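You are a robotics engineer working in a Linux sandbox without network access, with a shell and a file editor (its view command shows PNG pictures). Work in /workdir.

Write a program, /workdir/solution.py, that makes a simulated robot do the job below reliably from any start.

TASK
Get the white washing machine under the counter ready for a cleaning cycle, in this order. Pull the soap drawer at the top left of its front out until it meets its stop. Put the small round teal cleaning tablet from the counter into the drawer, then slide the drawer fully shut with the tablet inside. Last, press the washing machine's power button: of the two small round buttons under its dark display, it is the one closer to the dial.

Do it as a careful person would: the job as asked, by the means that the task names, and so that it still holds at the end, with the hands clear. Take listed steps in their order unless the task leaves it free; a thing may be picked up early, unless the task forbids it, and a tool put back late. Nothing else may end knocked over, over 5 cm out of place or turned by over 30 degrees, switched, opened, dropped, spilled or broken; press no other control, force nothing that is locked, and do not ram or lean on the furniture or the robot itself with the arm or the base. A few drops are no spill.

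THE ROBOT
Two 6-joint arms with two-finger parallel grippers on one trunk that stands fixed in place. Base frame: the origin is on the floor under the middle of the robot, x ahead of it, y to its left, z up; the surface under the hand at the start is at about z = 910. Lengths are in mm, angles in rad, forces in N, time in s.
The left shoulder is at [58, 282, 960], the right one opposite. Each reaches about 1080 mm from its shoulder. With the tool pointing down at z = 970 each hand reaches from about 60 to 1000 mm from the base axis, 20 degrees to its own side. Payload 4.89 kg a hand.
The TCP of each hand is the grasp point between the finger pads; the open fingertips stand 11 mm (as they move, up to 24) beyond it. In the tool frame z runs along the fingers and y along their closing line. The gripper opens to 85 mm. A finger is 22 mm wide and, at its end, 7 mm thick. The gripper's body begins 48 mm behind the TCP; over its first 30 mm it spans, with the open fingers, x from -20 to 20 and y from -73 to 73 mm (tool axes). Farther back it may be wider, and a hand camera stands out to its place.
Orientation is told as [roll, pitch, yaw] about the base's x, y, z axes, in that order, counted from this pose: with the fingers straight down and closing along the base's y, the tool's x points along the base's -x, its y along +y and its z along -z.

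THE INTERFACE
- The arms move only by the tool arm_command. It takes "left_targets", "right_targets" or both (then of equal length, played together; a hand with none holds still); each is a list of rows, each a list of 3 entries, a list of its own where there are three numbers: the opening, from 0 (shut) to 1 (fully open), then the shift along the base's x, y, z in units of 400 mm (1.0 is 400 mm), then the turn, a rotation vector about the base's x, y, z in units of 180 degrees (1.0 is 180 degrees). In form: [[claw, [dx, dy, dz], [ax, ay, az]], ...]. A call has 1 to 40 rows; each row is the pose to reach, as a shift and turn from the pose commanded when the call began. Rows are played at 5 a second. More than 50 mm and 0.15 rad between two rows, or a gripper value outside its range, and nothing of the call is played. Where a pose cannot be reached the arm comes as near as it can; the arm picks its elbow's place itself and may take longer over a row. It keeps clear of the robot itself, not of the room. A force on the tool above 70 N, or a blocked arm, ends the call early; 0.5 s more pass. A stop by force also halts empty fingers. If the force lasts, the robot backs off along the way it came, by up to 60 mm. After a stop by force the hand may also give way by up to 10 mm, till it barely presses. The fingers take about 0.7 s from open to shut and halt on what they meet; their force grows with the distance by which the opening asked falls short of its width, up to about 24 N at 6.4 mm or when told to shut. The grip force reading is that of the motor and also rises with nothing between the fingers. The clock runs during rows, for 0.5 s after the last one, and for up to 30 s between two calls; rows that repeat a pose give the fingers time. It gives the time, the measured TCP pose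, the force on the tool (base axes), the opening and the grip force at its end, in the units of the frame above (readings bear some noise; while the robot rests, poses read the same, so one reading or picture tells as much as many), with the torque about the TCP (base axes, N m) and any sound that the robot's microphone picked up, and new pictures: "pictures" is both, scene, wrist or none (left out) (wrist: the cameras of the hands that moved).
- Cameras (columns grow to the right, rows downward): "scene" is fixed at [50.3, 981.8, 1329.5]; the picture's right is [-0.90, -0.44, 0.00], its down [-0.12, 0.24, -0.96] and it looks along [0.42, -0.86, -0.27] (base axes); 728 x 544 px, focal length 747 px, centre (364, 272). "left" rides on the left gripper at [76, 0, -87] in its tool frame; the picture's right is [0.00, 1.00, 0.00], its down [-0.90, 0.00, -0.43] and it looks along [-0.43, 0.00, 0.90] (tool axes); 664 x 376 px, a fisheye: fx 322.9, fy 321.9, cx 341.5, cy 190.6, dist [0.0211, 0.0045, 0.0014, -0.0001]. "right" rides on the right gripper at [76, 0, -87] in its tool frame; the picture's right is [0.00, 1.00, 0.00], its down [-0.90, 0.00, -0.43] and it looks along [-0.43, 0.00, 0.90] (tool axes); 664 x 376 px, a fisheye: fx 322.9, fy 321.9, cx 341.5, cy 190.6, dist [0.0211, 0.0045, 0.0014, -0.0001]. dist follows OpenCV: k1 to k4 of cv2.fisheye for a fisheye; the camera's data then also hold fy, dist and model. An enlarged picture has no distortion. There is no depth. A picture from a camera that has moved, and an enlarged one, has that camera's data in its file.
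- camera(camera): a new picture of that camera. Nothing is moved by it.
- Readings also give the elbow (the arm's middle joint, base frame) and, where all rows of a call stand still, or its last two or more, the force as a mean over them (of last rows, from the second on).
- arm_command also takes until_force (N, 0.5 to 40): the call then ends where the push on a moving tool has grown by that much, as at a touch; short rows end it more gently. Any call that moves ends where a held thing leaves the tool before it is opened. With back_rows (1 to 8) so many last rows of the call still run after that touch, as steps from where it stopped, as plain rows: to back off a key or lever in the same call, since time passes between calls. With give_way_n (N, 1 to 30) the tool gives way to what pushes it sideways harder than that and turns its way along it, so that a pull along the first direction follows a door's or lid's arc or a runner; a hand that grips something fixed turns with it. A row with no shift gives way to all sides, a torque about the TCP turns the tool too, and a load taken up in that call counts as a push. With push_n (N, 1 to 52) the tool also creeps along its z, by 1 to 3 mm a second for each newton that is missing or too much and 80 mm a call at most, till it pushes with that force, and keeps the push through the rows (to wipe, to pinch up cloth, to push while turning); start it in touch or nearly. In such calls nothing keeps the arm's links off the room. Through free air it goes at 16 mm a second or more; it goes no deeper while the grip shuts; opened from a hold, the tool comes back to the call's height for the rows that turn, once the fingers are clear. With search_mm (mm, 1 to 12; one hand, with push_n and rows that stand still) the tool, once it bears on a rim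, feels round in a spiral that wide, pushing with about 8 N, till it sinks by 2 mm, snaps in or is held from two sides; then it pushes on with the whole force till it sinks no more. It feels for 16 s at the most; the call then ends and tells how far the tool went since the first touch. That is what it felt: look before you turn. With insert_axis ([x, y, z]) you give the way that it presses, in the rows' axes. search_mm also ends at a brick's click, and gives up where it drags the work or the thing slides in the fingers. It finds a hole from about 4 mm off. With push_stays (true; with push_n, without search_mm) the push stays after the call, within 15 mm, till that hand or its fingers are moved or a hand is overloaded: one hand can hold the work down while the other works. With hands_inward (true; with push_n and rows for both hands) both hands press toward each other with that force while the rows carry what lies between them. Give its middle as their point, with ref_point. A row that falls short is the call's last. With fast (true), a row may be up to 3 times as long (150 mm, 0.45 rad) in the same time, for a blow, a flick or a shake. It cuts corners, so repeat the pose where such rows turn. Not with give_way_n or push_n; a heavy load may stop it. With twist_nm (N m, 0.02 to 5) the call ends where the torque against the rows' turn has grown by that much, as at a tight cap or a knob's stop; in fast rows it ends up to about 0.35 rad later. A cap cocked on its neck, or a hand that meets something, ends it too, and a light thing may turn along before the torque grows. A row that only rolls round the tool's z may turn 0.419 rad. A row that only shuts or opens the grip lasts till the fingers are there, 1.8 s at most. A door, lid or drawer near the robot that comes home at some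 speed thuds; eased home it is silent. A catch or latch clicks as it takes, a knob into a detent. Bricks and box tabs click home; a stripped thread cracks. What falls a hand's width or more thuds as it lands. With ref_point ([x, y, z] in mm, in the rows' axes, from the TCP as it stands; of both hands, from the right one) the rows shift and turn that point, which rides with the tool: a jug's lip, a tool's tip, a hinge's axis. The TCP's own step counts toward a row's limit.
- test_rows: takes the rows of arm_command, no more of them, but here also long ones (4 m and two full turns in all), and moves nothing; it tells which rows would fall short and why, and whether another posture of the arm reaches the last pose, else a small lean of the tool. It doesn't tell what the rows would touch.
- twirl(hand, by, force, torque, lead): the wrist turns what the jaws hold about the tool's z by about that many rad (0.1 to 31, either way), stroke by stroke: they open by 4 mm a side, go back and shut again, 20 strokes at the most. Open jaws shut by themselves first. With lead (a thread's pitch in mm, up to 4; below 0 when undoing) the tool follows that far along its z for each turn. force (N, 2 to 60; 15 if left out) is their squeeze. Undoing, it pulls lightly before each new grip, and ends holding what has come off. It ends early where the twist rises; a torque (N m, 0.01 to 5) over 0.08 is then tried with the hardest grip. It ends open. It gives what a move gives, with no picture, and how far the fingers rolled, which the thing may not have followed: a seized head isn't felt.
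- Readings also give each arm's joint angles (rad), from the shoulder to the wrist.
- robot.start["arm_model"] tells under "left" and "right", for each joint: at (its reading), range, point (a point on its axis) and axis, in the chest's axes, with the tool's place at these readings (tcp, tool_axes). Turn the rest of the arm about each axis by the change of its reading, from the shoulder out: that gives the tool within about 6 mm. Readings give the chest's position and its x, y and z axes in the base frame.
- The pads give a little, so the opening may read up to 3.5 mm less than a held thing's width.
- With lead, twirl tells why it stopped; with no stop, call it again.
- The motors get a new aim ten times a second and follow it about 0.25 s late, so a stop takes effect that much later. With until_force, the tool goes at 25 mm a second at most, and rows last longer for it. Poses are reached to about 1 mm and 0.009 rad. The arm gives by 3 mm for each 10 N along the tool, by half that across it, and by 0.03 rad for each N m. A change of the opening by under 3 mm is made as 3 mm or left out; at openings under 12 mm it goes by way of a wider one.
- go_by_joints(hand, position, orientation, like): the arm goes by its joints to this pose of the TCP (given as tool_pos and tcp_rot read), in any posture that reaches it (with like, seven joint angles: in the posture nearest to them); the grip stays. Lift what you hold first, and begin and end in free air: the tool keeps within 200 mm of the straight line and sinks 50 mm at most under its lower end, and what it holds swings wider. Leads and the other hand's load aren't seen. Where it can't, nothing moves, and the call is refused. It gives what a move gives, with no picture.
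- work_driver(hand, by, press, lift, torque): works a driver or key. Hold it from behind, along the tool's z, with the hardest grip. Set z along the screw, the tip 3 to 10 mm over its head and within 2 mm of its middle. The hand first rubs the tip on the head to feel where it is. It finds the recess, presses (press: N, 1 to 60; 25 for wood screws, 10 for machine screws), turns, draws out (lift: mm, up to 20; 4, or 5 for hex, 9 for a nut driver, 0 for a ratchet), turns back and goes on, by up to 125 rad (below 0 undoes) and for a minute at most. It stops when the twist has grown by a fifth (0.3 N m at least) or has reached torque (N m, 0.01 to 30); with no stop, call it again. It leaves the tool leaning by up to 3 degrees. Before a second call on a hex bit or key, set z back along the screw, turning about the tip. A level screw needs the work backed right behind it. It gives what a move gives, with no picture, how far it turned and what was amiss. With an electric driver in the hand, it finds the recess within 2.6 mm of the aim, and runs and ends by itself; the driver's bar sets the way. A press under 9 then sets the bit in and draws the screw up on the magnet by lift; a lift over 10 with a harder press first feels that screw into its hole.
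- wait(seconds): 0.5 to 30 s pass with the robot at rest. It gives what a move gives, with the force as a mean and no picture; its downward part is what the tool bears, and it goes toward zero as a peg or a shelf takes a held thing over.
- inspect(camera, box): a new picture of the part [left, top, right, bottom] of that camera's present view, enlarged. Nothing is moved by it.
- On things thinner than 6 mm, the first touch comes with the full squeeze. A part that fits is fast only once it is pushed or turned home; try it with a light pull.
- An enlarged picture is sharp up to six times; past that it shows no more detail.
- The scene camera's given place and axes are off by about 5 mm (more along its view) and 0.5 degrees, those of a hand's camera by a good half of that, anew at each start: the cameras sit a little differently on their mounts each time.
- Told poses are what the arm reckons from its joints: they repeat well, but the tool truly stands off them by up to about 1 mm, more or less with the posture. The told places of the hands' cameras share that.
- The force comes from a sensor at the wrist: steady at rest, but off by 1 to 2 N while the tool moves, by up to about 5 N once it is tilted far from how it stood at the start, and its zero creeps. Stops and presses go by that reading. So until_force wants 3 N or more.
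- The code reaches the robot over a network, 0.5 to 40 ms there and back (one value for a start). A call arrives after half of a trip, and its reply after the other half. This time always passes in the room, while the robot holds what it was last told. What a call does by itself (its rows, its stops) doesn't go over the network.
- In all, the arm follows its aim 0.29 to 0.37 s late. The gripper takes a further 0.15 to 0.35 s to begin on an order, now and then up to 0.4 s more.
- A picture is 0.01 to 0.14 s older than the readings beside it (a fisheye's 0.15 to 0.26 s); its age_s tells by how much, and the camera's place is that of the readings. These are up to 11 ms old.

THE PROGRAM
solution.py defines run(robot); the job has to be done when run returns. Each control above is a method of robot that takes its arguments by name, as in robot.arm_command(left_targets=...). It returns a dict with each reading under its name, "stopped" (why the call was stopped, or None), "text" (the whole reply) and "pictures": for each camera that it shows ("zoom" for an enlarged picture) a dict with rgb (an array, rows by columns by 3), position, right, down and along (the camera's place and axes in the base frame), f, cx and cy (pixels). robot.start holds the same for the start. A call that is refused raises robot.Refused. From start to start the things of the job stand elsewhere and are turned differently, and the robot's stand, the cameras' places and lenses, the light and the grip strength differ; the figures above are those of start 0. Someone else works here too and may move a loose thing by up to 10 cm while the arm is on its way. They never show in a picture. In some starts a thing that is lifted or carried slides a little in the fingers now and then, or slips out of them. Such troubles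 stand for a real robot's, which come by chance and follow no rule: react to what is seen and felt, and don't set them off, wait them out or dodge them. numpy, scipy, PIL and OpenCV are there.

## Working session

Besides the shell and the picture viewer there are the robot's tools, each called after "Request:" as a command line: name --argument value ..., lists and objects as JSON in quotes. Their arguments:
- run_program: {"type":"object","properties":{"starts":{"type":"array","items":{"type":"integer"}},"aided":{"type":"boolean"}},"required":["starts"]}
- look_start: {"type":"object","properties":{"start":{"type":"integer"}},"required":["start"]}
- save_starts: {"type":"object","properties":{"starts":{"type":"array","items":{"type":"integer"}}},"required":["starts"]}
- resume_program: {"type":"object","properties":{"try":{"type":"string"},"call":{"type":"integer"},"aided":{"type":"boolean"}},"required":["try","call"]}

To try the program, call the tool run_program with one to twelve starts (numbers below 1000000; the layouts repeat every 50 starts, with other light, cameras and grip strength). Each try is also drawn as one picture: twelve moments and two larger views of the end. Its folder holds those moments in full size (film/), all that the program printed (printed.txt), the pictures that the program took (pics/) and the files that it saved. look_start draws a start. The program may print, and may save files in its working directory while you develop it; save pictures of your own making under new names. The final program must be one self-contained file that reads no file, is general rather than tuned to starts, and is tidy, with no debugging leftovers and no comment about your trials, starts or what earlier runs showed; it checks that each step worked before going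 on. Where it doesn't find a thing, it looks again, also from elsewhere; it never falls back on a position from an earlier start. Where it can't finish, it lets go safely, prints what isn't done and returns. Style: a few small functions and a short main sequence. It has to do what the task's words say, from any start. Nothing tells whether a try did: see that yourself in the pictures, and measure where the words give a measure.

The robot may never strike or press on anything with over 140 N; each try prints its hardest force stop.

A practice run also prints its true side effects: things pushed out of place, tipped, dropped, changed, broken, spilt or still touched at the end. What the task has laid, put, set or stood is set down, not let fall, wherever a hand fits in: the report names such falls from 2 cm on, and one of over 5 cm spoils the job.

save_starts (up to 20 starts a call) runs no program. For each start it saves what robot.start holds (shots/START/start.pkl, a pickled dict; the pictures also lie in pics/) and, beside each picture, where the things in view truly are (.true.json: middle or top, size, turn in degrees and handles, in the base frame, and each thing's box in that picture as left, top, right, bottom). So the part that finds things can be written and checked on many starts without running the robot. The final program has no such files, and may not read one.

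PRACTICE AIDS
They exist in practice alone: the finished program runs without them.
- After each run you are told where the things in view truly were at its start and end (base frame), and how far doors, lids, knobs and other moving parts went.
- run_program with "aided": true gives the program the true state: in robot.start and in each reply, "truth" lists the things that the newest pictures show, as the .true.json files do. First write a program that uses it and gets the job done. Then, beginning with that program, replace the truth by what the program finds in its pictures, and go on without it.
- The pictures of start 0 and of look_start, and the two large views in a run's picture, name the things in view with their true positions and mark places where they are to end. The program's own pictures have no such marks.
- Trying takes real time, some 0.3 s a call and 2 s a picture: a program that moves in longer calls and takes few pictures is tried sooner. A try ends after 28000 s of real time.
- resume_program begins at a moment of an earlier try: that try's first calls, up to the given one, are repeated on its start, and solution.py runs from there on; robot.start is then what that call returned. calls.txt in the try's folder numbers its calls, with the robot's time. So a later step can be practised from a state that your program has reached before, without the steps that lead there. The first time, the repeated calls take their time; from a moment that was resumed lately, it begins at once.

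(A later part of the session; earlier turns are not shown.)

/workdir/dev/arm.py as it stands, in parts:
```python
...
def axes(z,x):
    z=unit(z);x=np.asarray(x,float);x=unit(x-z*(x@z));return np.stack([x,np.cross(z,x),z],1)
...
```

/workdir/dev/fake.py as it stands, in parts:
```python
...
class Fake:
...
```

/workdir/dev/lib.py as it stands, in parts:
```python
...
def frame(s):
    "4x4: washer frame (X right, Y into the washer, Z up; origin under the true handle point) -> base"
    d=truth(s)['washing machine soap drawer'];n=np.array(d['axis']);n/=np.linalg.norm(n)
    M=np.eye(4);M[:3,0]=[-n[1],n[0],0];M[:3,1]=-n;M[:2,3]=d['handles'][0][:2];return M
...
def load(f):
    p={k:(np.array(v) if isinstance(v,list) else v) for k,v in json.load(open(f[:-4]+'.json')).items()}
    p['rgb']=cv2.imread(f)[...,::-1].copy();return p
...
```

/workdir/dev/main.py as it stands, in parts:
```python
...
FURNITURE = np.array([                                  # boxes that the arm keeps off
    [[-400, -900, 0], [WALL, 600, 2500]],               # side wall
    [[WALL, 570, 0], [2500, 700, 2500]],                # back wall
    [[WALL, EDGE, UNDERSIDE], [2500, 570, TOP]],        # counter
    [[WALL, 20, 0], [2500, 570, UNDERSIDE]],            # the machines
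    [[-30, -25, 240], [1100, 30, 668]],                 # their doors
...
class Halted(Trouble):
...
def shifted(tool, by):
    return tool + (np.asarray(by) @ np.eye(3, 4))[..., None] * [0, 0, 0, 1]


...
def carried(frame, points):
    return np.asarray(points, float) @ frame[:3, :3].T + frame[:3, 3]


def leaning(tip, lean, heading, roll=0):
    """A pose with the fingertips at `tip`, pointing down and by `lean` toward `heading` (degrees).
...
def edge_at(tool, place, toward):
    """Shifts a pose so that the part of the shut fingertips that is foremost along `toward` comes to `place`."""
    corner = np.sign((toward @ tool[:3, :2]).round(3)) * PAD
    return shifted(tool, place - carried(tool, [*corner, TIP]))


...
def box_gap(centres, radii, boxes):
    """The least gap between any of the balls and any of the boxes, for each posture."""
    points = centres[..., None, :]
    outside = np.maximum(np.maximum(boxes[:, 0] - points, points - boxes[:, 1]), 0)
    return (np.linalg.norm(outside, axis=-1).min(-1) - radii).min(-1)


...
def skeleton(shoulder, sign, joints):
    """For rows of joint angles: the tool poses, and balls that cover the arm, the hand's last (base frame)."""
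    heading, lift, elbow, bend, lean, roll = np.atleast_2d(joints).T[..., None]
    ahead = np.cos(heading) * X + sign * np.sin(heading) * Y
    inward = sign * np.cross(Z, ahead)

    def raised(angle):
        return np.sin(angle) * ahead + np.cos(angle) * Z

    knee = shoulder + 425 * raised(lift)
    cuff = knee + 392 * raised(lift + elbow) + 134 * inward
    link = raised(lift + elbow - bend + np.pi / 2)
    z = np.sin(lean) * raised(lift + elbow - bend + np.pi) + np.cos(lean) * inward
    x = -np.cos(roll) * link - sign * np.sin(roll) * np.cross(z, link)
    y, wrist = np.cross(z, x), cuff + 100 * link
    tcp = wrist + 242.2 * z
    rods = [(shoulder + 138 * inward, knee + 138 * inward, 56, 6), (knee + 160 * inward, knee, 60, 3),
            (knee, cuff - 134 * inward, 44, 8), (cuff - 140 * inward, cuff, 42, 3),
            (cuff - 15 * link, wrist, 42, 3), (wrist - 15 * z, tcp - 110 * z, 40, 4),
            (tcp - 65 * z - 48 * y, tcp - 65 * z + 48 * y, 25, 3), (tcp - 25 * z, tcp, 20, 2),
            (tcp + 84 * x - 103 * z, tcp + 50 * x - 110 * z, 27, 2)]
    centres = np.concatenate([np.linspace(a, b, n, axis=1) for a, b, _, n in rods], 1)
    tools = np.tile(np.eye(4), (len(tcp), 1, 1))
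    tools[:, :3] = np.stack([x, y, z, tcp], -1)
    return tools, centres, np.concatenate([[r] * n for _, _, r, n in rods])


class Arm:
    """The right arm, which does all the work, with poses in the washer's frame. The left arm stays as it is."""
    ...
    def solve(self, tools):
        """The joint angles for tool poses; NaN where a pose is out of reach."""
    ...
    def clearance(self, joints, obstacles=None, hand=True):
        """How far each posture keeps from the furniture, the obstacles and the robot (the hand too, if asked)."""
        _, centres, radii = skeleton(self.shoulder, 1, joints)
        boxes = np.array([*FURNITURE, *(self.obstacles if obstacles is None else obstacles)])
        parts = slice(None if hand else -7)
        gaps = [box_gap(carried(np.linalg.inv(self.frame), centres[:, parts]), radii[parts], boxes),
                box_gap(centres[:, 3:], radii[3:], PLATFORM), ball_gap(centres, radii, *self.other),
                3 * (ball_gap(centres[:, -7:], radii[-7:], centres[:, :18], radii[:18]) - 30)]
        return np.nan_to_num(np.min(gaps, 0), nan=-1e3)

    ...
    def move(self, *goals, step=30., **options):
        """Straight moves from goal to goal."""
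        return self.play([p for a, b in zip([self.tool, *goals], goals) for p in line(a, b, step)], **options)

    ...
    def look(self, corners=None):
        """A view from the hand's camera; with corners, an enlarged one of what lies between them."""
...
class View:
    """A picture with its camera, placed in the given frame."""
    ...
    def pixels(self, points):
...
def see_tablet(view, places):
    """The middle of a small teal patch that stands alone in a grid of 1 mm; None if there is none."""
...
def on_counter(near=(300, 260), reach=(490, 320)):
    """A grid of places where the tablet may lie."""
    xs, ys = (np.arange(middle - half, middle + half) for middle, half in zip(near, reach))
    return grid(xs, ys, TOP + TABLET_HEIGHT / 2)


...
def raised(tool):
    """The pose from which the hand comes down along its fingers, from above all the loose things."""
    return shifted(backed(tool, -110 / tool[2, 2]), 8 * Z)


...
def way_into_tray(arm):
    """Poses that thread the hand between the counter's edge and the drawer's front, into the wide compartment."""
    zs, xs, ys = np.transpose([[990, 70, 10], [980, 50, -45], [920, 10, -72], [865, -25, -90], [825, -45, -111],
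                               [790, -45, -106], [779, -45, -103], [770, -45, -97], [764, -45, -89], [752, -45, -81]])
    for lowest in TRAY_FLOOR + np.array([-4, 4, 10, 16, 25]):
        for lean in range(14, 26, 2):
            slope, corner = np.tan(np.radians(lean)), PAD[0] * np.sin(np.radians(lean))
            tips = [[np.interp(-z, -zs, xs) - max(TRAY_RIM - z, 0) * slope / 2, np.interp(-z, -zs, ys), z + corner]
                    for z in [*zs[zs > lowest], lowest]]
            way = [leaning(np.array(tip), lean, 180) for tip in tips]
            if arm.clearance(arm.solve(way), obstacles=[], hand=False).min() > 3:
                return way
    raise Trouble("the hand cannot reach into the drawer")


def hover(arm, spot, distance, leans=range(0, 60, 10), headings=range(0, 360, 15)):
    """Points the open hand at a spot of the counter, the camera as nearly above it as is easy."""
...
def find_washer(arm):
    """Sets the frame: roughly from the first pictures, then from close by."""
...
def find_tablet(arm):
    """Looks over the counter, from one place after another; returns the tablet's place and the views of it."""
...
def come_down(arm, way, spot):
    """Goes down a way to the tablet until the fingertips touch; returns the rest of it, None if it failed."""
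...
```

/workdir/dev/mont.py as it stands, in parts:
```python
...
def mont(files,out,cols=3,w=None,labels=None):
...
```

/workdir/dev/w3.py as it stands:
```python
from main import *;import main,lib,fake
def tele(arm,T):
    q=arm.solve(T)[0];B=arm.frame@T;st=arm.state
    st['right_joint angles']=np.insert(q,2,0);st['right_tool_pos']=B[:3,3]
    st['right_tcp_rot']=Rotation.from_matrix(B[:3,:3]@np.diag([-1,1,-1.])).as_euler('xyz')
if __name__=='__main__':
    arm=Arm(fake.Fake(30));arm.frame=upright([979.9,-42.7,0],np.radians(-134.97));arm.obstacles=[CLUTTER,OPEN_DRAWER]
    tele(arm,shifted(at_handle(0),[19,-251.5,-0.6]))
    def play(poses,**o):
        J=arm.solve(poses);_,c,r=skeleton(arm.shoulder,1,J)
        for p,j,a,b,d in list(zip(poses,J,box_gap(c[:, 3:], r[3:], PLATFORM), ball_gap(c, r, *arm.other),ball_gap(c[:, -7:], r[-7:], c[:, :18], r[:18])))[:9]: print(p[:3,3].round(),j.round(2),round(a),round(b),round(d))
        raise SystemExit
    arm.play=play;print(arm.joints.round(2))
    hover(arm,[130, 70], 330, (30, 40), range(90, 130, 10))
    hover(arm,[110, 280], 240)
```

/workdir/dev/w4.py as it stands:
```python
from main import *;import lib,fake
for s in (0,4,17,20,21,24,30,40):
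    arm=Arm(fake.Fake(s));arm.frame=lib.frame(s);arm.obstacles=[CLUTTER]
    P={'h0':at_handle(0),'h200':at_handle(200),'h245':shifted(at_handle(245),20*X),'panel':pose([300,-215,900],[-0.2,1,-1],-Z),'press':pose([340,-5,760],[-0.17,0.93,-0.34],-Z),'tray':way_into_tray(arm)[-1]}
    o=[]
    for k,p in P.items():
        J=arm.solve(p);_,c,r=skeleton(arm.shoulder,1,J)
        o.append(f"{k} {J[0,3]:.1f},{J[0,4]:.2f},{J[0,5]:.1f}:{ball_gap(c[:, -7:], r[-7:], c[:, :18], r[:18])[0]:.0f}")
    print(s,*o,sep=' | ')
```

Request:
run_program --starts '[238,261,293,280]'

```text
start 238: the program ran to its end; ended at 194 s after 72 calls; force stops 0; side effects: none; picture: runs/017_start238/film.png
truly, at the start (base frame, mm): washing machine soap drawer middle [1013.0, -86.0, 770.0], slid to 0.0 (shut 0.0, open 200.0); cleaning tablet middle [1091.0, -273.0, 913.0], turned 75.0 degrees; washing machine power button middle [717.0, -264.0, 760.0], slid to -0.0 (shut 0.0, open 2.0); baby bib middle [446.0, 274.0, 1356.0], its own corners [[385.0, 314.0, 1318.0], [482.0, 221.0, 1310.0], [516.0, 231.0, 1343.0], [405.0, 339.0, 1333.0]], 26% lying open; duster middle [651.0, 68.0, 1317.0], its own corners [[568.0, 129.0, 1228.0], [698.0, -3.0, 1233.0], [735.0, 21.0, 1221.0], [595.0, 139.0, 1228.0]], 18% lying open; flannel middle [729.0, -405.0, 913.0], its own corners [[704.0, -216.0, 913.0], [544.0, -421.0, 913.0], [750.0, -585.0, 913.0], [910.0, -379.0, 913.0]], 100% lying open; hand towel middle [683.0, 377.0, 1368.0], its own corners [[557.0, 485.0, 1238.0], [776.0, 270.0, 1215.0], [808.0, 268.0, 1243.0], [585.0, 489.0, 1219.0]], 11% lying open
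truly, at the end (base frame, mm): washing machine soap drawer middle [1013.0, -86.0, 770.0], slid to 0.0 (shut 0.0, open 200.0); washing machine power button middle [717.0, -264.0, 760.0], slid to -0.0 (shut 0.0, open 2.0); baby bib middle [446.0, 274.0, 1356.0], its own corners [[385.0, 314.0, 1318.0], [482.0, 221.0, 1310.0], [516.0, 231.0, 1343.0], [405.0, 339.0, 1333.0]], 26% lying open; washing machine program dial middle [821.0, -149.0, 776.0], turned to 0.0 degrees (shut 0.0, open 315.0); duster middle [651.0, 68.0, 1317.0], its own corners [[568.0, 129.0, 1228.0], [698.0, -3.0, 1233.0], [735.0, 21.0, 1221.0], [595.0, 139.0, 1228.0]], 18% lying open; washing machine start button middle [643.0, -338.0, 760.0], slid to -0.0 (shut 0.0, open 2.0); flannel middle [729.0, -405.0, 913.0], its own corners [[704.0, -216.0, 913.0], [544.0, -421.0, 913.0], [750.0, -585.0, 913.0], [910.0, -379.0, 913.0]], 100% lying open; wool sock middle [420.0, 468.0, 1393.0], its own corners [[366.0, 505.0, 1379.0], [466.0, 416.0, 1323.0], [456.0, 456.0, 1364.0], [406.0, 507.0, 1354.0]], 24% lying open; hand towel middle [683.0, 377.0, 1368.0], its own corners [[557.0, 485.0, 1238.0], [776.0, 270.0, 1215.0], [808.0, 268.0, 1243.0], [585.0, 489.0, 1219.0]], 11% lying open
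truly, parts that move: washing machine soap drawer slides from 0 (shut) to 200 (open) mm: 0 at the start, 0 to 200 on the way, 0 at the end; washing machine power button slides from 0 (shut) to 2 (open) mm: -0 at the start, -0 to 1.9 on the way, -0 at the end; washing machine program dial turns from 0 (shut) to 315 (open) degrees: 0 at the start, 0 to 0 on the way, 0 at the end; washing machine start button slides from 0 (shut) to 2 (open) mm: -0 at the start, -0 to -0 on the way, -0 at the end; washing machine door turns from 0 (shut) to 130 (open) degrees: 0 at the start, 0 to 0 on the way, 0 at the end; tumble dryer water tank slides from 0 (shut) to 200 (open) mm: 0 at the start, 0 to 0 on the way, 0 at the end; tumble dryer program dial turns from 0 (shut) to 315 (open) degrees: 0 at the start, 0 to 0 on the way, 0 at the end; radio volume knob turns from 0 (shut) to 270 (open) degrees: 0 at the start, 0 to 0 on the way, 0 at the end
The tablet is in the shut drawer and the washing machine is switched on.

start 261: the program ran to its end; ended at 179 s after 71 calls; force stops 0; side effects: none; picture: runs/017_start261/film.png
truly, at the start (base frame, mm): washing machine soap drawer middle [978.0, -121.0, 770.0], slid to 0.0 (shut 0.0, open 200.0); cleaning tablet middle [1068.0, -295.0, 913.0], turned 70.0 degrees; baby bib middle [410.0, 239.0, 1356.0], its own corners [[350.0, 278.0, 1318.0], [447.0, 185.0, 1310.0], [481.0, 195.0, 1343.0], [369.0, 304.0, 1333.0]], 25% lying open; duster middle [616.0, 33.0, 1317.0], its own corners [[532.0, 93.0, 1228.0], [663.0, -39.0, 1233.0], [700.0, -15.0, 1221.0], [560.0, 103.0, 1228.0]], 18% lying open; wool sock middle [385.0, 432.0, 1393.0], its own corners [[330.0, 470.0, 1379.0], [430.0, 381.0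, 1323.0], [421.0, 421.0, 1364.0], [371.0, 472.0, 1354.0]], 24% lying open; hand towel middle [648.0, 342.0, 1368.0], its own corners [[522.0, 450.0, 1238.0], [741.0, 235.0, 1215.0], [773.0, 233.0, 1243.0], [550.0, 454.0, 1219.0]], 11% lying open; flannel middle [693.0, -440.0, 913.0], its own corners [[669.0, -251.0, 913.0], [509.0, -457.0, 913.0], [715.0, -620.0, 913.0], [874.0, -415.0, 913.0]], 100% lying open
truly, at the end (base frame, mm): washing machine soap drawer middle [978.0, -121.0, 770.0], slid to -0.0 (shut 0.0, open 200.0); washing machine power button middle [681.0, -299.0, 760.0], slid to -0.0 (shut 0.0, open 2.0); baby bib middle [410.0, 239.0, 1356.0], its own corners [[350.0, 278.0, 1318.0], [447.0, 185.0, 1310.0], [481.0, 195.0, 1343.0], [369.0, 304.0, 1333.0]], 25% lying open; duster middle [616.0, 33.0, 1317.0], its own corners [[532.0, 93.0, 1228.0], [663.0, -39.0, 1233.0], [700.0, -15.0, 1221.0], [560.0, 103.0, 1228.0]], 18% lying open; washing machine program dial middle [785.0, -184.0, 776.0], turned to 0.0 degrees (shut 0.0, open 315.0); washing machine start button middle [607.0, -374.0, 760.0], slid to -0.0 (shut 0.0, open 2.0); wool sock middle [385.0, 432.0, 1393.0], its own corners [[330.0, 470.0, 1379.0], [430.0, 381.0, 1323.0], [421.0, 421.0, 1364.0], [371.0, 472.0, 1354.0]], 24% lying open; flannel middle [693.0, -440.0, 913.0], its own corners [[669.0, -251.0, 913.0], [509.0, -457.0, 913.0], [715.0, -620.0, 913.0], [874.0, -415.0, 913.0]], 100% lying open; hand towel middle [648.0, 342.0, 1368.0], its own corners [[522.0, 450.0, 1238.0], [741.0, 235.0, 1215.0], [773.0, 233.0, 1243.0], [550.0, 454.0, 1219.0]], 11% lying open
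truly, parts that move: washing machine soap drawer slides from 0 (shut) to 200 (open) mm: 0 at the start, 0 to 200 on the way, -0 at the end; washing machine program dial turns from 0 (shut) to 315 (open) degrees: 0 at the start, 0 to 0 on the way, 0 at the end; washing machine power button slides from 0 (shut) to 2 (open) mm: -0 at the start, -0 to 1.8 on the way, -0 at the end; washing machine start button slides from 0 (shut) to 2 (open) mm: -0 at the start, -0 to -0 on the way, -0 at the end; washing machine door turns from 0 (shut) to 130 (open) degrees: 0 at the start, 0 to 0 on the way, 0 at the end; radio volume knob turns from 0 (shut) to 270 (open) degrees: 0 at the start, 0 to 0 on the way, 0 at the end; radio tuning knob turns from 0 (shut) to 270 (open) degrees: 0 at the start, 0 to 0 on the way, 0 at the end; tumble dryer water tank slides from 0 (shut) to 200 (open) mm: 0 at the start, 0 to 0 on the way, 0 at the end
The tablet is in the shut drawer and the washing machine is switched on.

start 293: the program ran to its end; ended at 139 s after 60 calls; force stops 0; side effects: none; picture: runs/017_start293/film.png
truly, at the start (base frame, mm): washing machine soap drawer middle [907.0, -121.0, 770.0], slid to 0.0 (shut 0.0, open 200.0); cleaning tablet middle [1047.0, -275.0, 913.0], turned 155.0 degrees; washing machine power button middle [611.0, -300.0, 760.0], slid to -0.0 (shut 0.0, open 2.0); flannel middle [622.0, -440.0, 913.0], its own corners [[598.0, -251.0, 913.0], [438.0, -457.0, 913.0], [644.0, -621.0, 913.0], [803.0, -415.0, 913.0]], 100% lying open; dosing cup middle [940.0, -360.0, 940.0], turned -135.0 degrees; radio tuning knob middle [843.0, -657.0, 966.0], turned to 0.0 degrees (shut 0.0, open 270.0); washing machine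 start button middle [536.0, -374.0, 760.0], slid to -0.0 (shut 0.0, open 2.0); radio middle [949.0, -624.0, 1006.0], turned -135.0 degrees; baby bib middle [340.0, 239.0, 1356.0], its own corners [[279.0, 278.0, 1318.0], [376.0, 185.0, 1310.0], [410.0, 195.0, 1343.0], [299.0, 303.0, 1333.0]], 25% lying open; laundry pod middle [963.0, -235.0, 924.0], turned -135.0 degrees; washing machine program dial middle [715.0, -184.0, 776.0], turned to 0.0 degrees (shut 0.0, open 315.0); tumble dryer water tank middle [429.0, -559.0, 768.0], slid to 0.0 (shut 0.0, open 200.0); capsule tub middle [968.0, -190.0, 935.0], turned -135.0 degrees; towel warmer door middle [415.0, -798.0, 1109.0], turned to 0.0 degrees (shut 0.0, open 110.0)
truly, at the end (base frame, mm): washing machine soap drawer middle [907.0, -121.0, 770.0], slid to 0.0 (shut 0.0, open 200.0); washing machine power button middle [611.0, -300.0, 760.0], slid to -0.0 (shut 0.0, open 2.0); washing machine program dial middle [715.0, -184.0, 776.0], turned to 0.0 degrees (shut 0.0, open 315.0); washing machine start button middle [536.0, -374.0, 760.0], slid to -0.0 (shut 0.0, open 2.0); flannel middle [622.0, -440.0, 913.0], its own corners [[598.0, -251.0, 913.0], [438.0, -457.0, 913.0], [644.0, -621.0, 913.0], [803.0, -415.0, 913.0]], 100% lying open; baby bib middle [340.0, 239.0, 1356.0], its own corners [[279.0, 278.0, 1318.0], [376.0, 185.0, 1310.0], [410.0, 195.0, 1343.0], [299.0, 303.0, 1333.0]], 25% lying open; duster middle [545.0, 33.0, 1317.0], its own corners [[462.0, 93.0, 1228.0], [592.0, -39.0, 1233.0], [629.0, -15.0, 1221.0], [489.0, 103.0, 1228.0]], 18% lying open
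truly, parts that move: washing machine soap drawer slides from 0 (shut) to 200 (open) mm: 0 at the start, 0 to 200 on the way, 0 at the end; washing machine power button slides from 0 (shut) to 2 (open) mm: -0 at the start, -0 to 1.8 on the way, -0 at the end; radio tuning knob turns from 0 (shut) to 270 (open) degrees: 0 at the start, 0 to 0 on the way, 0 at the end; washing machine start button slides from 0 (shut) to 2 (open) mm: -0 at the start, -0 to -0 on the way, -0 at the end; washing machine program dial turns from 0 (shut) to 315 (open) degrees: 0 at the start, 0 to 0 on the way, 0 at the end; tumble dryer water tank slides from 0 (shut) to 200 (open) mm: 0 at the start, 0 to 0 on the way, 0 at the end; towel warmer door turns from 0 (shut) to 110 (open) degrees: 0 at the start, 0 to 0 on the way, 0 at the end; washing machine door turns from 0 (shut) to 130 (open) degrees: 0 at the start, 0 to 0 on the way, 0 at the end
The tablet is in the shut drawer and the washing machine is switched on.

start 280: the program ran to its end; ended at 185 s after 78 calls; force stops 0; side effects: none; picture: runs/017_start280/film.png
truly, at the start (base frame, mm): washing machine soap drawer middle [1048.0, -121.0, 770.0], slid to 0.0 (shut 0.0, open 200.0); cleaning tablet middle [1017.0, -195.0, 913.0], turned 36.0 degrees; washing machine power button middle [752.0, -300.0, 760.0], slid to -0.0 (shut 0.0, open 2.0); baby bib middle [481.0, 239.0, 1356.0], its own corners [[420.0, 278.0, 1318.0], [518.0, 185.0, 1310.0], [552.0, 195.0, 1343.0], [440.0, 304.0, 1333.0]], 27% lying open; flannel middle [764.0, -440.0, 913.0], its own corners [[739.0, -251.0, 913.0], [580.0, -457.0, 913.0], [785.0, -621.0, 913.0], [945.0, -415.0, 913.0]], 100% lying open; duster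 middle [687.0, 33.0, 1317.0], its own corners [[603.0, 93.0, 1228.0], [734.0, -39.0, 1233.0], [771.0, -15.0, 1221.0], [630.0, 103.0, 1228.0]], 18% lying open; wool sock middle [437.0, -683.0, 913.0], its own corners [[349.0, -690.0, 913.0], [423.0, -809.0, 913.0], [544.0, -603.0, 913.0], [495.0, -551.0, 913.0]], 100% lying open; washing machine start button middle [678.0, -374.0, 760.0], slid to -0.0 (shut 0.0, open 2.0); towel warmer door middle [556.0, -798.0, 1109.0], turned to 0.0 degrees (shut 0.0, open 110.0); tumble dryer water tank middle [570.0, -559.0, 768.0], slid to 0.0 (shut 0.0, open 200.0); wool sock middle [456.0, 432.0, 1393.0], its own corners [[401.0, 470.0, 1379.0], [501.0, 381.0, 1323.0], [492.0, 421.0, 1364.0], [442.0, 472.0, 1354.0]], 24% lying open
truly, at the end (base frame, mm): washing machine soap drawer middle [1048.0, -121.0, 770.0], slid to 0.0 (shut 0.0, open 200.0); cleaning tablet middle [1100.0, -87.0, 744.0], turned -32.0 degrees; washing machine power button middle [752.0, -300.0, 760.0], slid to -0.0 (shut 0.0, open 2.0); washing machine program dial middle [856.0, -184.0, 776.0], turned to 0.0 degrees (shut 0.0, open 315.0); baby bib middle [481.0, 239.0, 1356.0], its own corners [[420.0, 278.0, 1318.0], [518.0, 185.0, 1310.0], [552.0, 195.0, 1343.0], [440.0, 304.0, 1333.0]], 27% lying open; washing machine start button middle [678.0, -374.0, 760.0], slid to -0.0 (shut 0.0, open 2.0); duster middle [687.0, 33.0, 1317.0], its own corners [[603.0, 93.0, 1228.0], [734.0, -39.0, 1233.0], [771.0, -15.0, 1221.0], [630.0, 103.0, 1228.0]], 18% lying open; flannel middle [764.0, -440.0, 913.0], its own corners [[739.0, -251.0, 913.0], [580.0, -457.0, 913.0], [785.0, -621.0, 913.0], [945.0, -415.0, 913.0]], 100% lying open
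truly, parts that move: washing machine soap drawer slides from 0 (shut) to 200 (open) mm: 0 at the start, 0 to 200 on the way, 0 at the end; washing machine power button slides from 0 (shut) to 2 (open) mm: -0 at the start, -0 to 1.5 on the way, -0 at the end; washing machine start button slides from 0 (shut) to 2 (open) mm: -0 at the start, -0 to -0 on the way, -0 at the end; towel warmer door turns from 0 (shut) to 110 (open) degrees: 0 at the start, 0 to 0 on the way, 0 at the end; tumble dryer water tank slides from 0 (shut) to 200 (open) mm: 0 at the start, 0 to 0 on the way, 0 at the end; washing machine program dial turns from 0 (shut) to 315 (open) degrees: 0 at the start, 0 to 0 on the way, 0 at the end; washing machine door turns from 0 (shut) to 130 (open) degrees: 0 at the start, 0 to 0 on the way, 0 at the end; radio volume knob turns from 0 (shut) to 270 (open) degrees: 0 at the start, 0 to 0 on the way, 0 at the end
The tablet is in the shut drawer and the washing machine is switched on.
```

```bash
cd /workdir/dev; python3 sm.py 017 | sed 's/g\[lean[^]]*\] s\[/s[/' | cut -c1-700; grep -n -A12 "plan_slide" ../runs/017_start238/log.txt | cut -c1-140 | head -14
```

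```text
238 open@4,1,4 open@42,-209,756 err(1.5,1.2,-0.2°) t(77,294) t(78,293) g- s[lean 42 h 160 el 0.45] t(80,294) come@90,290,937 t(122,278) t(123,279) g- g[lean 0 h 0 el 0.8] s[lean 33 h 160 el 0.59] t(123,277) come@130,274,939 t(163,236) t(163,237) g[lean 16 h 161 el 0.52] t(163,236) come@167,235,935 t(166,235) via1 t(-60,-79) shut@42,-2,760:click hardest press of base, trunk or arm so far: 48 N btn[340.5, 760.5] pres@338,-4,759:click hardest press of base, trunk or arm so far: 48 N | The tablet is in the shut draw
261 open@42,-1,758 open@42,-209,757 err(6.6,-0.9,-0.1°) t(51,287) t(52,287) g- s[lean 42 h 180 el 0.44] t(53,286) come@61,286,942 t(70,267) t(72,269) g- g[lean 0 h 0 el 0.86] s[lean 33 h 180 el 0.49] t(69,272) come@77,272,939 t(176,160) t(176,164) g[lean 0 h 0 el 0.72] t(183,160) come@183,160,933 t(184,161) via1 lay_@-48,-81,767 t(-55,-86) shut@43,-3,758:click btn[339.5, 760.5] pres@337,-4,759:click | The tablet is in the shut draw
280 open@42,10,759 open@35,-208,756 err(-2.3,0.6,0.2°) t(80,135) t(80,135) g[lean 30 h 110 el 0.41] t(81,136) come@84,129,935 t(82,136) via0 lay_@93,50,1047:the held thing left the tool thud t- t(61,58) t(63,58) g[lean 16 h 161 el 0.33] t(62,58) come@66,57,935 t(63,59) pick@96,46,1055:the held thing left the tool thud pick_tablet=False t(102,52) t(99,48) g[lean 16 h -170 el 0.56] t(99,48) come@103,48,935 t(99,49) via0 t(-57,-83) shut@42,-3,759:click btn[340.0, 758.0] pres@338,-6,758:click | The tablet is in the shut draw
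293 open@4,1,7 open@44,-208,758 err(-0.1,-0.3,0.3°) t(9,316) t(11,312) g- s[lean 33 h 180 el 0.31] t(13,312) t(101,337) t(101,337) g[lean 16 h 139 el 0.5] t(102,336) come@105,334,935 t(104,335) via1 lay_@-48,-80,769 t(-54,-82) shut@42,-3,758:click btn[341.5, 756.0] pres@339,-6,759:click | The tablet is in the shut draw
26:  plan_slide (array([ 88.4, 289.1, 939.7]), array([-0.63,  0.23, -0.74]), array([[-0.07,  1.23,  0.45,  2.35,  1.24, -1.96]]), array([120
27-55 come_down 40 [ 179.6  255.1 1058.4] F [-2.  1. -1.] o 0.0 
28-56 come_down 3 [ 181.1  256.  1057.7] F [-1.  1. -0.] o 0.0 
29-  pic camera frame [941.8  -9.9] -135.15
30-  see_tablet [ 80.4 293.7 913.5] 0.0s
31-62 come_down 12 [ 98.7 286.5 948.6] F [-1.  1. -0.] o 0.0 
32-66 come_down 15 [ 90.5 290.3 937.4] F [-1.  2.  1.] o 0.0 row 15 (right hand): TOUCH
33-72 slide_tablet 27 [211.2 250.2 936. ] F [-1.  2. -0.] o 0.0 
34-76 slide_tablet 14 [ 301.4  214.3 1057.3] F [-1.  2. -1.] o 0.0 
35-78 hover 10 [ 176.1  166.2 1139. ] F [0. 1. 0.] o 84.8 
36-  pic camera frame [941.8  -9.9] -135.15
37-  see_tablet [122.2 277.8 913.5] 0.1s
38-80 hover 2 [ 170.5  193.1 1078. ] F [-0.  1.  1.] o 84.8 
--
```

```bash
cd /workdir/dev; grep -n -m1 -B7 -A1 "hardest" ../runs/017_start238/log.txt | cut -c1-150; echo; grep -A8 "plan_slide" ../runs/017_start293/log.txt | tail -4| cut -c1-140;  grep "come_down\|slide_t" ../runs/017_start261/log.txt | head -12 | cut -c1-140; grep lay_tablet ../runs/017_start280/log.txt | tail -7 | cut -c1-100
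```

```text
67-131 pick_tablet 3 [166.6 235.2 936.9] F [-1.  2. -1.] o 20.3 
68-134 pick_tablet 11 [ 197.2  224.3 1055.1] F [-0.  1. -0.] o 20.3 
69-  pick_tablet True 0.1s
70-  plan_carry [[80.0, 100.0], [78.0, 10.0]] 0.0s
71-136 lay_tablet 5 [  80.8  100.6 1030.7] F [-1.  1. -0.] o 20.3 
72-138 lay_tablet 3 [  77.8   10.1 1016.6] F [-1.  2. -1.] o 20.3 
73-141 lay_tablet 12 [ -35.8 -110.8  851.6] F [-1.  2.  0.] o 20.3 
74:149 lay_tablet 35 [-53.  -79.5 776.2] F [-0.  0. -1.] o 20.3  the right forearm leant on something, up to 47 N hardest press of base, trunk or arm 
75-150 lay_tablet 1 [-52.7 -79.6 775.9] F [-1.  1. -1.] o 20.3  the right forearm leant on something, up to 48 N hardest press of base, trunk or arm s

56 come_down 15 [ 16.3 311.9 936.2] F [-1.  0.  2.] o 0.0 
58 slide_tablet 10 [ 56.9 311.7 935.9] F [-3.  1.  4.] o 0.0 
62 slide_tablet 13 [ 127.4  312.5 1059.4] F [-1.  0. -0.] o 0.0 
63 hover 4 [ 196.7  257.2 1157.8] F [-0.  1. -0.] o 85.1 
37 come_down 3 [ 159.3  287.3 1061.5] F [-3.  2.  2.] o 0.0 
44 come_down 12 [ 69.5 286.3 950.9] F [-2.  2.  2.] o 0.0 
47 come_down 15 [ 61.1 285.6 941.8] F [-2.  2.  3.] o 0.0 row 13 (right hand): TOUCH
54 slide_tablet 35 [181.2 166.4 940. ] F [-2.  2.  2.] o 0.0 
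58 slide_tablet 14 [ 279.8  166.8 1060.4] F [-3.  2.  2.] o 0.0 
73 come_down 40 [ 145.6  264.3 1061.4] F [-2.  1.  2.] o 0.0 
75 come_down 6 [ 150.7  269.1 1059.5] F [-2.  1.  2.] o 0.0 
80 come_down 11 [ 82.8 272.2 951.6] F [-2.  2.  2.] o 0.0 
84 come_down 15 [ 76.9 271.8 939. ] F [-2.  2.  3.] o 0.0 row 14 (right hand): TOUCH
91 slide_tablet 35 [196.6 152.7 939. ] F [-4.  3.  6.] o 0.0 
95 slide_tablet 13 [ 270.5  149.2 1057.3] F [-2.  1.  2.] o 0.0 
108 come_down 40 [ 176.5  163.6 1055.1] F [-0.  0.  1.] o 37.6 
137 lay_tablet 12 [ -35.6 -111.6  851.4] F [ 0. -0.  0.] o 20.0 
143 lay_tablet 28 [-48.9 -83.4 786.1] F [-0. -0.  1.] o 20.0  the right forearm leant on something, 
144 lay_tablet 1 [-48.5 -83.2 785.8] F [-1.  0.  1.] o 20.0  the right forearm leant on something, u
146 lay_tablet 3 [-49.3 -82.8 786.3] F [-0. -0.  1.] o 28.8  the right forearm leant on something, u
154 lay_tablet 35 [ 21.1 -72.2 943.7] F [-0.  0.  0.] o 28.8  the right forearm leant on something, 
155 lay_tablet 1 [ 20.1 -72.  946.8] F [0. 0. 0.] o 28.8 
  lay_tablet True 0.1s
```

```bash
cd /workdir/dev; grep -c "leant" ../runs/01[5-7]*/log.txt | tr '\n' ' '; grep -m1 -h leant ../runs/017_start280/log.txt | cut -c60-300;  cat > w9.py <<'E'
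from main import *;import lib,fake
names=['upper']*6+['elbow']*3+['fore']*8+['cuff']*3+['link']*3+['wrist']*4+['body']*3+['fing']*2+['cam']*2
for s,tcp in ((38,[-53,-79.5,776]),(30,[-48.9,-83.4,786]),(11,None),(17,None),(21,None),(24,None),(0,None),(40,None)):
    arm=Arm(fake.Fake(s));arm.frame=lib.frame(s);w=way_into_tray(arm);T=w[-1]
    J=arm.solve(T);_,c,r=skeleton(arm.shoulder,1,J);c=carried(np.linalg.inv(arm.frame),c[0])
    g=[(round(float(box_gap(c[k:k+1],r[k],FURNITURE)),1),names[k],c[k].round().tolist()) for k in range(27)]
    print(s,T[:3,3].round(),'lean',np.degrees(np.arccos(-T[2,2])).round(),J[0].round(2),sorted(g)[:3])
E
python3 w9.py
```

```text
../runs/015_start100/log.txt:0 ../runs/015_start138/log.txt:0 ../runs/016_start211/log.txt:0 ../runs/016_start214/log.txt:0 ../runs/016_start222/log.txt:0 ../runs/016_start223/log.txt:0 ../runs/016_start230/log.txt:0 ../runs/016_start231/log.txt:0 ../runs/016_start243/log.txt:0 ../runs/016_start290/log.txt:0 ../runs/017_start238/log.txt:4 ../runs/017_start261/log.txt:0 ../runs/017_start280/log.txt:4 ../runs/017_start293/log.txt:0 0  the right forearm leant on something, up to 13 N
38 [-51. -81. 763.] lean 20.0 [0.36 1.49 0.18 1.99 1.43 2.74] [(4.7, 'fore', [173.0, 2.0, 959.0]), (6.7, 'cuff', [176.0, 8.0, 959.0]), (9.0, 'wrist', [3.0, -81.0, 912.0])]
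30 [-50. -81. 777.] lean 24.0 [0.3  1.48 0.19 2.04 1.38 2.7 ] [(7.2, 'fore', [193.0, -5.0, 961.0]), (9.0, 'wrist', [-5.0, -81.0, 877.0]), (9.2, 'cuff', [196.0, -0.0, 961.0])]
11 [-49. -81. 762.] lean 14.0 [0.35 1.28 0.57 2.07 1.47 2.72] [(9.0, 'wrist', [-22.0, -81.0, 869.0]), (9.4, 'wrist', [-10.0, -81.0, 917.0]), (21.2, 'fore', [155.0, -1.0, 975.0])]
17 [-49. -81. 762.] lean 14.0 [0.3  1.35 0.42 1.99 1.46 2.67] [(9.0, 'wrist', [-22.0, -81.0, 869.0]), (9.4, 'wrist', [-10.0, -81.0, 917.0]), (21.7, 'fore', [159.0, -8.0, 976.0])]
21 [-50. -81. 762.] lean 16.0 [0.42 1.48 0.17 1.91 1.47 2.79] [(9.0, 'wrist', [-19.0, -81.0, 868.0]), (9.3, 'wrist', [-6.0, -81.0, 915.0]), (15.4, 'fore', [155.0, 9.0, 969.0])]
24 [-49. -81. 762.] lean 14.0 [0.4  1.23 0.68 2.13 1.48 2.77] [(9.0, 'wrist', [-22.0, -81.0, 869.0]), (9.4, 'wrist', [-10.0, -81.0, 917.0]), (20.7, 'fore', [150.0, 7.0, 975.0])]
0 [-49. -81. 762.] lean 14.0 [0.38 1.08 0.98 2.28 1.47 2.74] [(9.0, 'wrist', [-22.0, -81.0, 869.0]), (9.4, 'wrist', [-10.0, -81.0, 917.0]), (20.9, 'fore', [152.0, 3.0, 975.0])]
40 [-50. -81. 762.] lean 16.0 [-0.62  0.92  1.32  2.47  1.41  2.54] [(9.0, 'wrist', [-19.0, -81.0, 868.0]), (9.3, 'wrist', [-6.0, -81.0, 915.0]), (18.4, 'fore', [174.0, -28.0, 972.0])]
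```

```bash
cd /workdir; grep -n "14[19]\.[0-9] s" runs/017_start238/calls.txt; cat > solution.py <<'E'
def run(robot):
    s=robot.start
    print(s["text"][:900])
    robot.camera(camera="scene")
    robot.camera(camera="left")
E
cp solution.py dev/peek.py; ls runs/017_start238/film
```

```text
54:54 149.6 s arm_command
00_0s.png
01_13s.png
02_39s.png
03_55s.png
04_72s.png
05_84s.png
06_101s.png
07_118s.png
08_134s.png
09_149s.png
10_177s.png
11_194s.png
```

Request:
resume_program --try "runs/017_start238" --call 54

```text
start 238: the program ran to its end; ended at 150 s after 2 calls; force stops 0; side effects: cleaning tablet is still touched; picture: runs/018_start238/film.png
truly, at the start (base frame, mm): washing machine soap drawer middle [1013.0, -86.0, 770.0], slid to 0.0 (shut 0.0, open 200.0); cleaning tablet middle [1091.0, -273.0, 913.0], turned 75.0 degrees; washing machine power button middle [717.0, -264.0, 760.0], slid to -0.0 (shut 0.0, open 2.0); baby bib middle [446.0, 274.0, 1356.0], its own corners [[385.0, 314.0, 1318.0], [482.0, 221.0, 1310.0], [516.0, 231.0, 1343.0], [405.0, 339.0, 1333.0]], 26% lying open; duster middle [651.0, 68.0, 1317.0], its own corners [[568.0, 129.0, 1228.0], [698.0, -3.0, 1233.0], [735.0, 21.0, 1221.0], [595.0, 139.0, 1228.0]], 18% lying open; flannel middle [729.0, -405.0, 913.0], its own corners [[704.0, -216.0, 913.0], [544.0, -421.0, 913.0], [750.0, -585.0, 913.0], [910.0, -379.0, 913.0]], 100% lying open; hand towel middle [683.0, 377.0, 1368.0], its own corners [[557.0, 485.0, 1238.0], [776.0, 270.0, 1215.0], [808.0, 268.0, 1243.0], [585.0, 489.0, 1219.0]], 11% lying open
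truly, at the end (base frame, mm): washing machine soap drawer middle [872.0, 56.0, 770.0], slid to 200.0 (shut 0.0, open 200.0); cleaning tablet middle [926.0, 88.0, 753.0], turned 95.0 degrees; washing machine power button middle [717.0, -264.0, 760.0], slid to -0.0 (shut 0.0, open 2.0); baby bib middle [446.0, 274.0, 1356.0], its own corners [[385.0, 314.0, 1318.0], [482.0, 221.0, 1310.0], [516.0, 231.0, 1343.0], [405.0, 339.0, 1333.0]], 26% lying open; washing machine program dial middle [821.0, -149.0, 776.0], turned to 0.0 degrees (shut 0.0, open 315.0); capsule tub middle [1066.0, -65.0, 935.0], turned -135.0 degrees; laundry pod middle [1061.0, -109.0, 924.0], turned -135.0 degrees; duster middle [651.0, 68.0, 1317.0], its own corners [[568.0, 129.0, 1228.0], [698.0, -3.0, 1233.0], [735.0, 21.0, 1221.0], [595.0, 139.0, 1228.0]], 18% lying open; dosing cup middle [1038.0, -235.0, 940.0], turned -135.0 degrees; wool sock middle [420.0, 468.0, 1393.0], its own corners [[366.0, 505.0, 1379.0], [466.0, 416.0, 1323.0], [456.0, 456.0, 1364.0], [406.0, 507.0, 1354.0]], 24% lying open; hand towel middle [683.0, 377.0, 1368.0], its own corners [[557.0, 485.0, 1238.0], [776.0, 270.0, 1215.0], [808.0, 268.0, 1243.0], [585.0, 489.0, 1219.0]], 11% lying open; washing machine door middle [821.0, -159.0, 442.0], turned to 0.0 degrees (shut 0.0, open 130.0)
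truly, parts that move: washing machine soap drawer slides from 0 (shut) to 200 (open) mm: 0 at the start, 0 to 200 on the way, 200 at the end; washing machine power button slides from 0 (shut) to 2 (open) mm: -0 at the start, -0 to -0 on the way, -0 at the end; washing machine program dial turns from 0 (shut) to 315 (open) degrees: 0 at the start, 0 to 0 on the way, 0 at the end; washing machine start button slides from 0 (shut) to 2 (open) mm: -0 at the start, -0 to -0 on the way, -0 at the end; washing machine door turns from 0 (shut) to 130 (open) degrees: 0 at the start, 0 to 0 on the way, 0 at the end; tumble dryer water tank slides from 0 (shut) to 200 (open) mm: 0 at the start, 0 to 0 on the way, 0 at the end; tumble dryer program dial turns from 0 (shut) to 315 (open) degrees: 0 at the start, 0 to 0 on the way, 0 at the end; radio tuning knob turns from 0 (shut) to 270 (open) degrees: 0 at the start, 0 to 0 on the way, 0 at the end
clock: 149.6
left_tool_pos: [367.5, 120.8, 1246.2]
left_tcp_rot: [0.0, -0.002, 0.0]
left_force: [0.3, 0.1, -0.5]
left_moment: [-0.03, 0.05, 0.0]
left_opening: 85.1
left_grasp_force: 0.0
left_joint angles: [0.454, -0.161, 0.0, 1.452, 1.29, 1.571, 0.452]
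left_elbow: [-4.1, 443.9, 1380.1]
right_tool_pos: [922.9, 83.9, 775.9]
right_tcp_rot: [0.0, 0.36, -2.36]
right_force: [0.8, 0.0, -1.0]
right_moment: [0.01, 0.06, 0.03]
right_opening: 20.3
right_grasp_force: 30.3
right_joint angles: [0.358, 1.473, 0.0, 0.18, 1.983, 1.424, 2.742]
right_elbow: [454.0, -265.0, 1000.9]
right joints allow a turn about the tool's z of: [0.175, -5.76]
the right forearm leant on something, up to 48 N
chest position: [-0.9, -0.1, 960.0]
chest axes: [[1.0, 0.0, 0.0012], [0.0, 1.0, -0.0001], [-0.0012, 0.0001, 1.0]]
hardest press of base, trunk or arm so far: 48 N
```

```bash
cd /workdir; cat dev/main.py dev/dbg.py > solution.py; ls runs/018_start238/pics; python3 - <<'E'
import sys;sys.path.insert(0,'dev')
from main import *;import lib,glob,mont
f=sorted(glob.glob('runs/018_start238/pics/*scene.png'))[-1];p=lib.load(f);im=p['rgb'][...,::-1].copy()
J=[0.358,1.473,0.18,1.983,1.424,2.742];_,c,r=skeleton(np.array([60,-420,960.]),1,J);v=View(p)
print(carried(np.linalg.inv(lib.frame(38)),c[0][[9,15,16,17,18,19]]).round())
im2=im.copy()
for q,rr in zip(c[0],r):
    x,y=v.pixels(q);cv2.circle(im2,(int(x),int(y)),int(rr*p['f']/((q-v.eye)@v.axes[:,2])),(0,0,255),1)
mont.mont([im,im2],'dev/m1.png',2)
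E
```

```text
072_scene.json
072_scene.png
073_left.json
073_left.png
[[ 530. -157. 1001.]
 [ 225.  -18.  974.]
 [ 175.    5.  969.]
 [ 177.   10.  969.]
 [ 148.  -53.  969.]
 [ 119. -117.  969.]]
```

View /workdir/dev/m1.png

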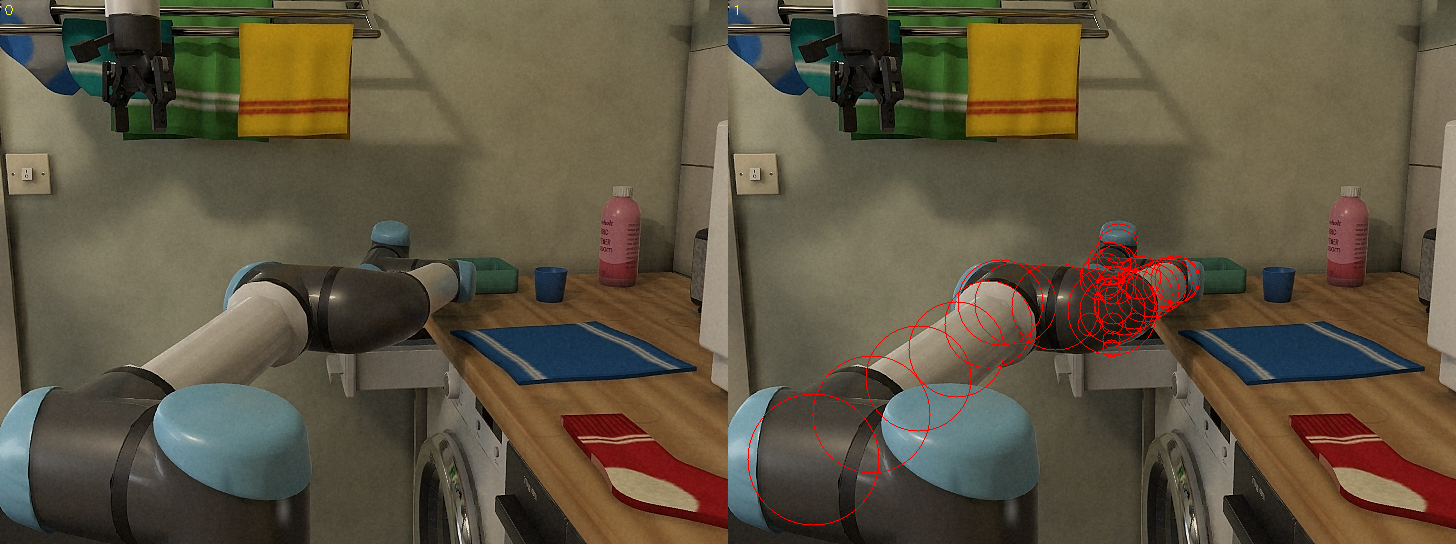

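```bash
cd /workdir/dev; python3 - <<'E'
s=open('main.py').read()
def rep(a,b,n=1):
    global s
    assert s.count(a)==n,(a,s.count(a))
    s=s.replace(a,b)
rep('(knee, cuff - 134 * inward, 44, 8)','(knee, cuff - 134 * inward, 60, 8)')
rep('radii[:18]) - 30)]','radii[:18]) - 14)]')
rep('TRAY_FLOOR + np.array([-4, 4, 10, 16, 25]):','TRAY_FLOOR + np.arange(-4, 30, 2):')
rep('range(14, 26, 2):','range(14, 26):')
open('main.py','w').write(s)
E
python3 w4.py | cut -c1-125 | sed -n '1p;5p;7p'; python3 w3.py | sed -n '3,4p'; python3 w9.py | cut -c1-110
cat main.py - > ../solution.py <<'E'

def run(robot):
    arm=Arm(robot);find_washer(arm);last=None
    for k,(lean,roll,depth,step,off) in enumerate([(0,0,0,0,0),(42,270,1.5,5,0),(42,270,4,5,0),(42,270,4,12,0),(42,270,4,5,4),(42,0,2,5,0),(12,270,3,5,0),(33,270,6,5,0),(0,0,0,0,0)]):
        spot,views=find_tablet(arm) if last is None else (None,None)
        if last is not None:
            hover(arm,last,170,headings=[180]);spot=see_tablet(arm.look(),on_counter());print('   moved',(spot-last)[:2].round(1))
        last=spot
        if not depth: continue
        by=np.array([90. if spot[0]<150 else -90,0,0])
        press=edge_at(leaning(spot,lean,180,roll),spot+3.5*Z-off*X,-Z);arm.opening=0.
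        rest=come_down(arm,[raised(press),press,shifted(press,by)],spot)
        if rest is None: print('none');continue
        F=lambda:(np.array(arm.state['right_force'])@arm.frame[:3,:3]).round(1)
        f0=F();dz=(rest[0]-press)[2,3];arm.move(shifted(rest[0],-depth*Z),step=3);f1=F();arm.move(shifted(rest[1],-depth*Z),step=step)
        print((lean,roll,depth,step,off),by[0],round(dz,1),f1-f0,F()-f0,end='')
        arm.move(shifted(rest[1],6*Z),raised(rest[1]),step=25)
E
```

```text
0 | h0 4.0,2.36,1.8:57 | h200 3.9,2.66,1.9:25 | h245 3.9,2.72,1.9:20 | panel 2.8,2.33,1.2:44 | press 4.2,2.45,0.4:31 | tray 2
21 | h0 3.6,2.40,1.8:52 | h200 3.5,2.66,1.9:25 | h245 3.5,2.72,1.9:20 | panel 2.6,2.33,1.2:44 | press 3.9,2.52,0.5:24 | tray 
30 | h0 3.5,2.28,1.7:66 | h200 3.6,2.53,1.8:38 | h245 3.7,2.59,1.8:32 | panel 2.8,2.28,1.0:47 | press 3.9,2.37,0.4:40 | tray 
[   4. -256.  765.] [0.69 1.47 0.8  3.4  2.35 1.92] 129 170 65
[ -10. -259.  764.] [0.67 1.43 0.83 3.31 2.26 1.95] 140 157 78
38 [-48. -81. 779.] lean 19.0 [0.36 1.47 0.17 1.94 1.44 2.74] [(7.6, 'fore', [173.0, 2.0, 978.0]), (9.0, 'wris
30 [-47. -86. 787.] lean 23.0 [0.31 1.45 0.21 2.02 1.39 2.7 ] [(4.3, 'fore', [192.0, -10.0, 974.0]), (9.4, 'fo
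11 [-49. -81. 762.] lean 14.0 [0.35 1.28 0.57 2.07 1.47 2.72] [(5.2, 'fore', [155.0, -1.0, 975.0]), (9.0, 'wri
17 [-49. -81. 762.] lean 14.0 [0.3  1.35 0.42 1.99 1.46 2.67] [(5.7, 'fore', [159.0, -8.0, 976.0]), (9.0, 'wri
21 [-49. -81. 766.] lean 16.0 [0.42 1.46 0.19 1.91 1.47 2.79] [(3.4, 'fore', [156.0, 9.0, 973.0]), (7.9, 'fore
24 [-49. -81. 762.] lean 14.0 [0.4  1.23 0.68 2.13 1.48 2.77] [(4.7, 'fore', [150.0, 7.0, 975.0]), (9.0, 'wris
0 [-49. -81. 762.] lean 14.0 [0.38 1.08 0.98 2.28 1.47 2.74] [(4.9, 'fore', [152.0, 3.0, 975.0]), (9.0, 'wrist
40 [-49. -81. 762.] lean 15.0 [-0.61  0.92  1.31  2.45  1.42  2.54] [(4.9, 'fore', [170.0, -28.0, 975.0]), (9.
```

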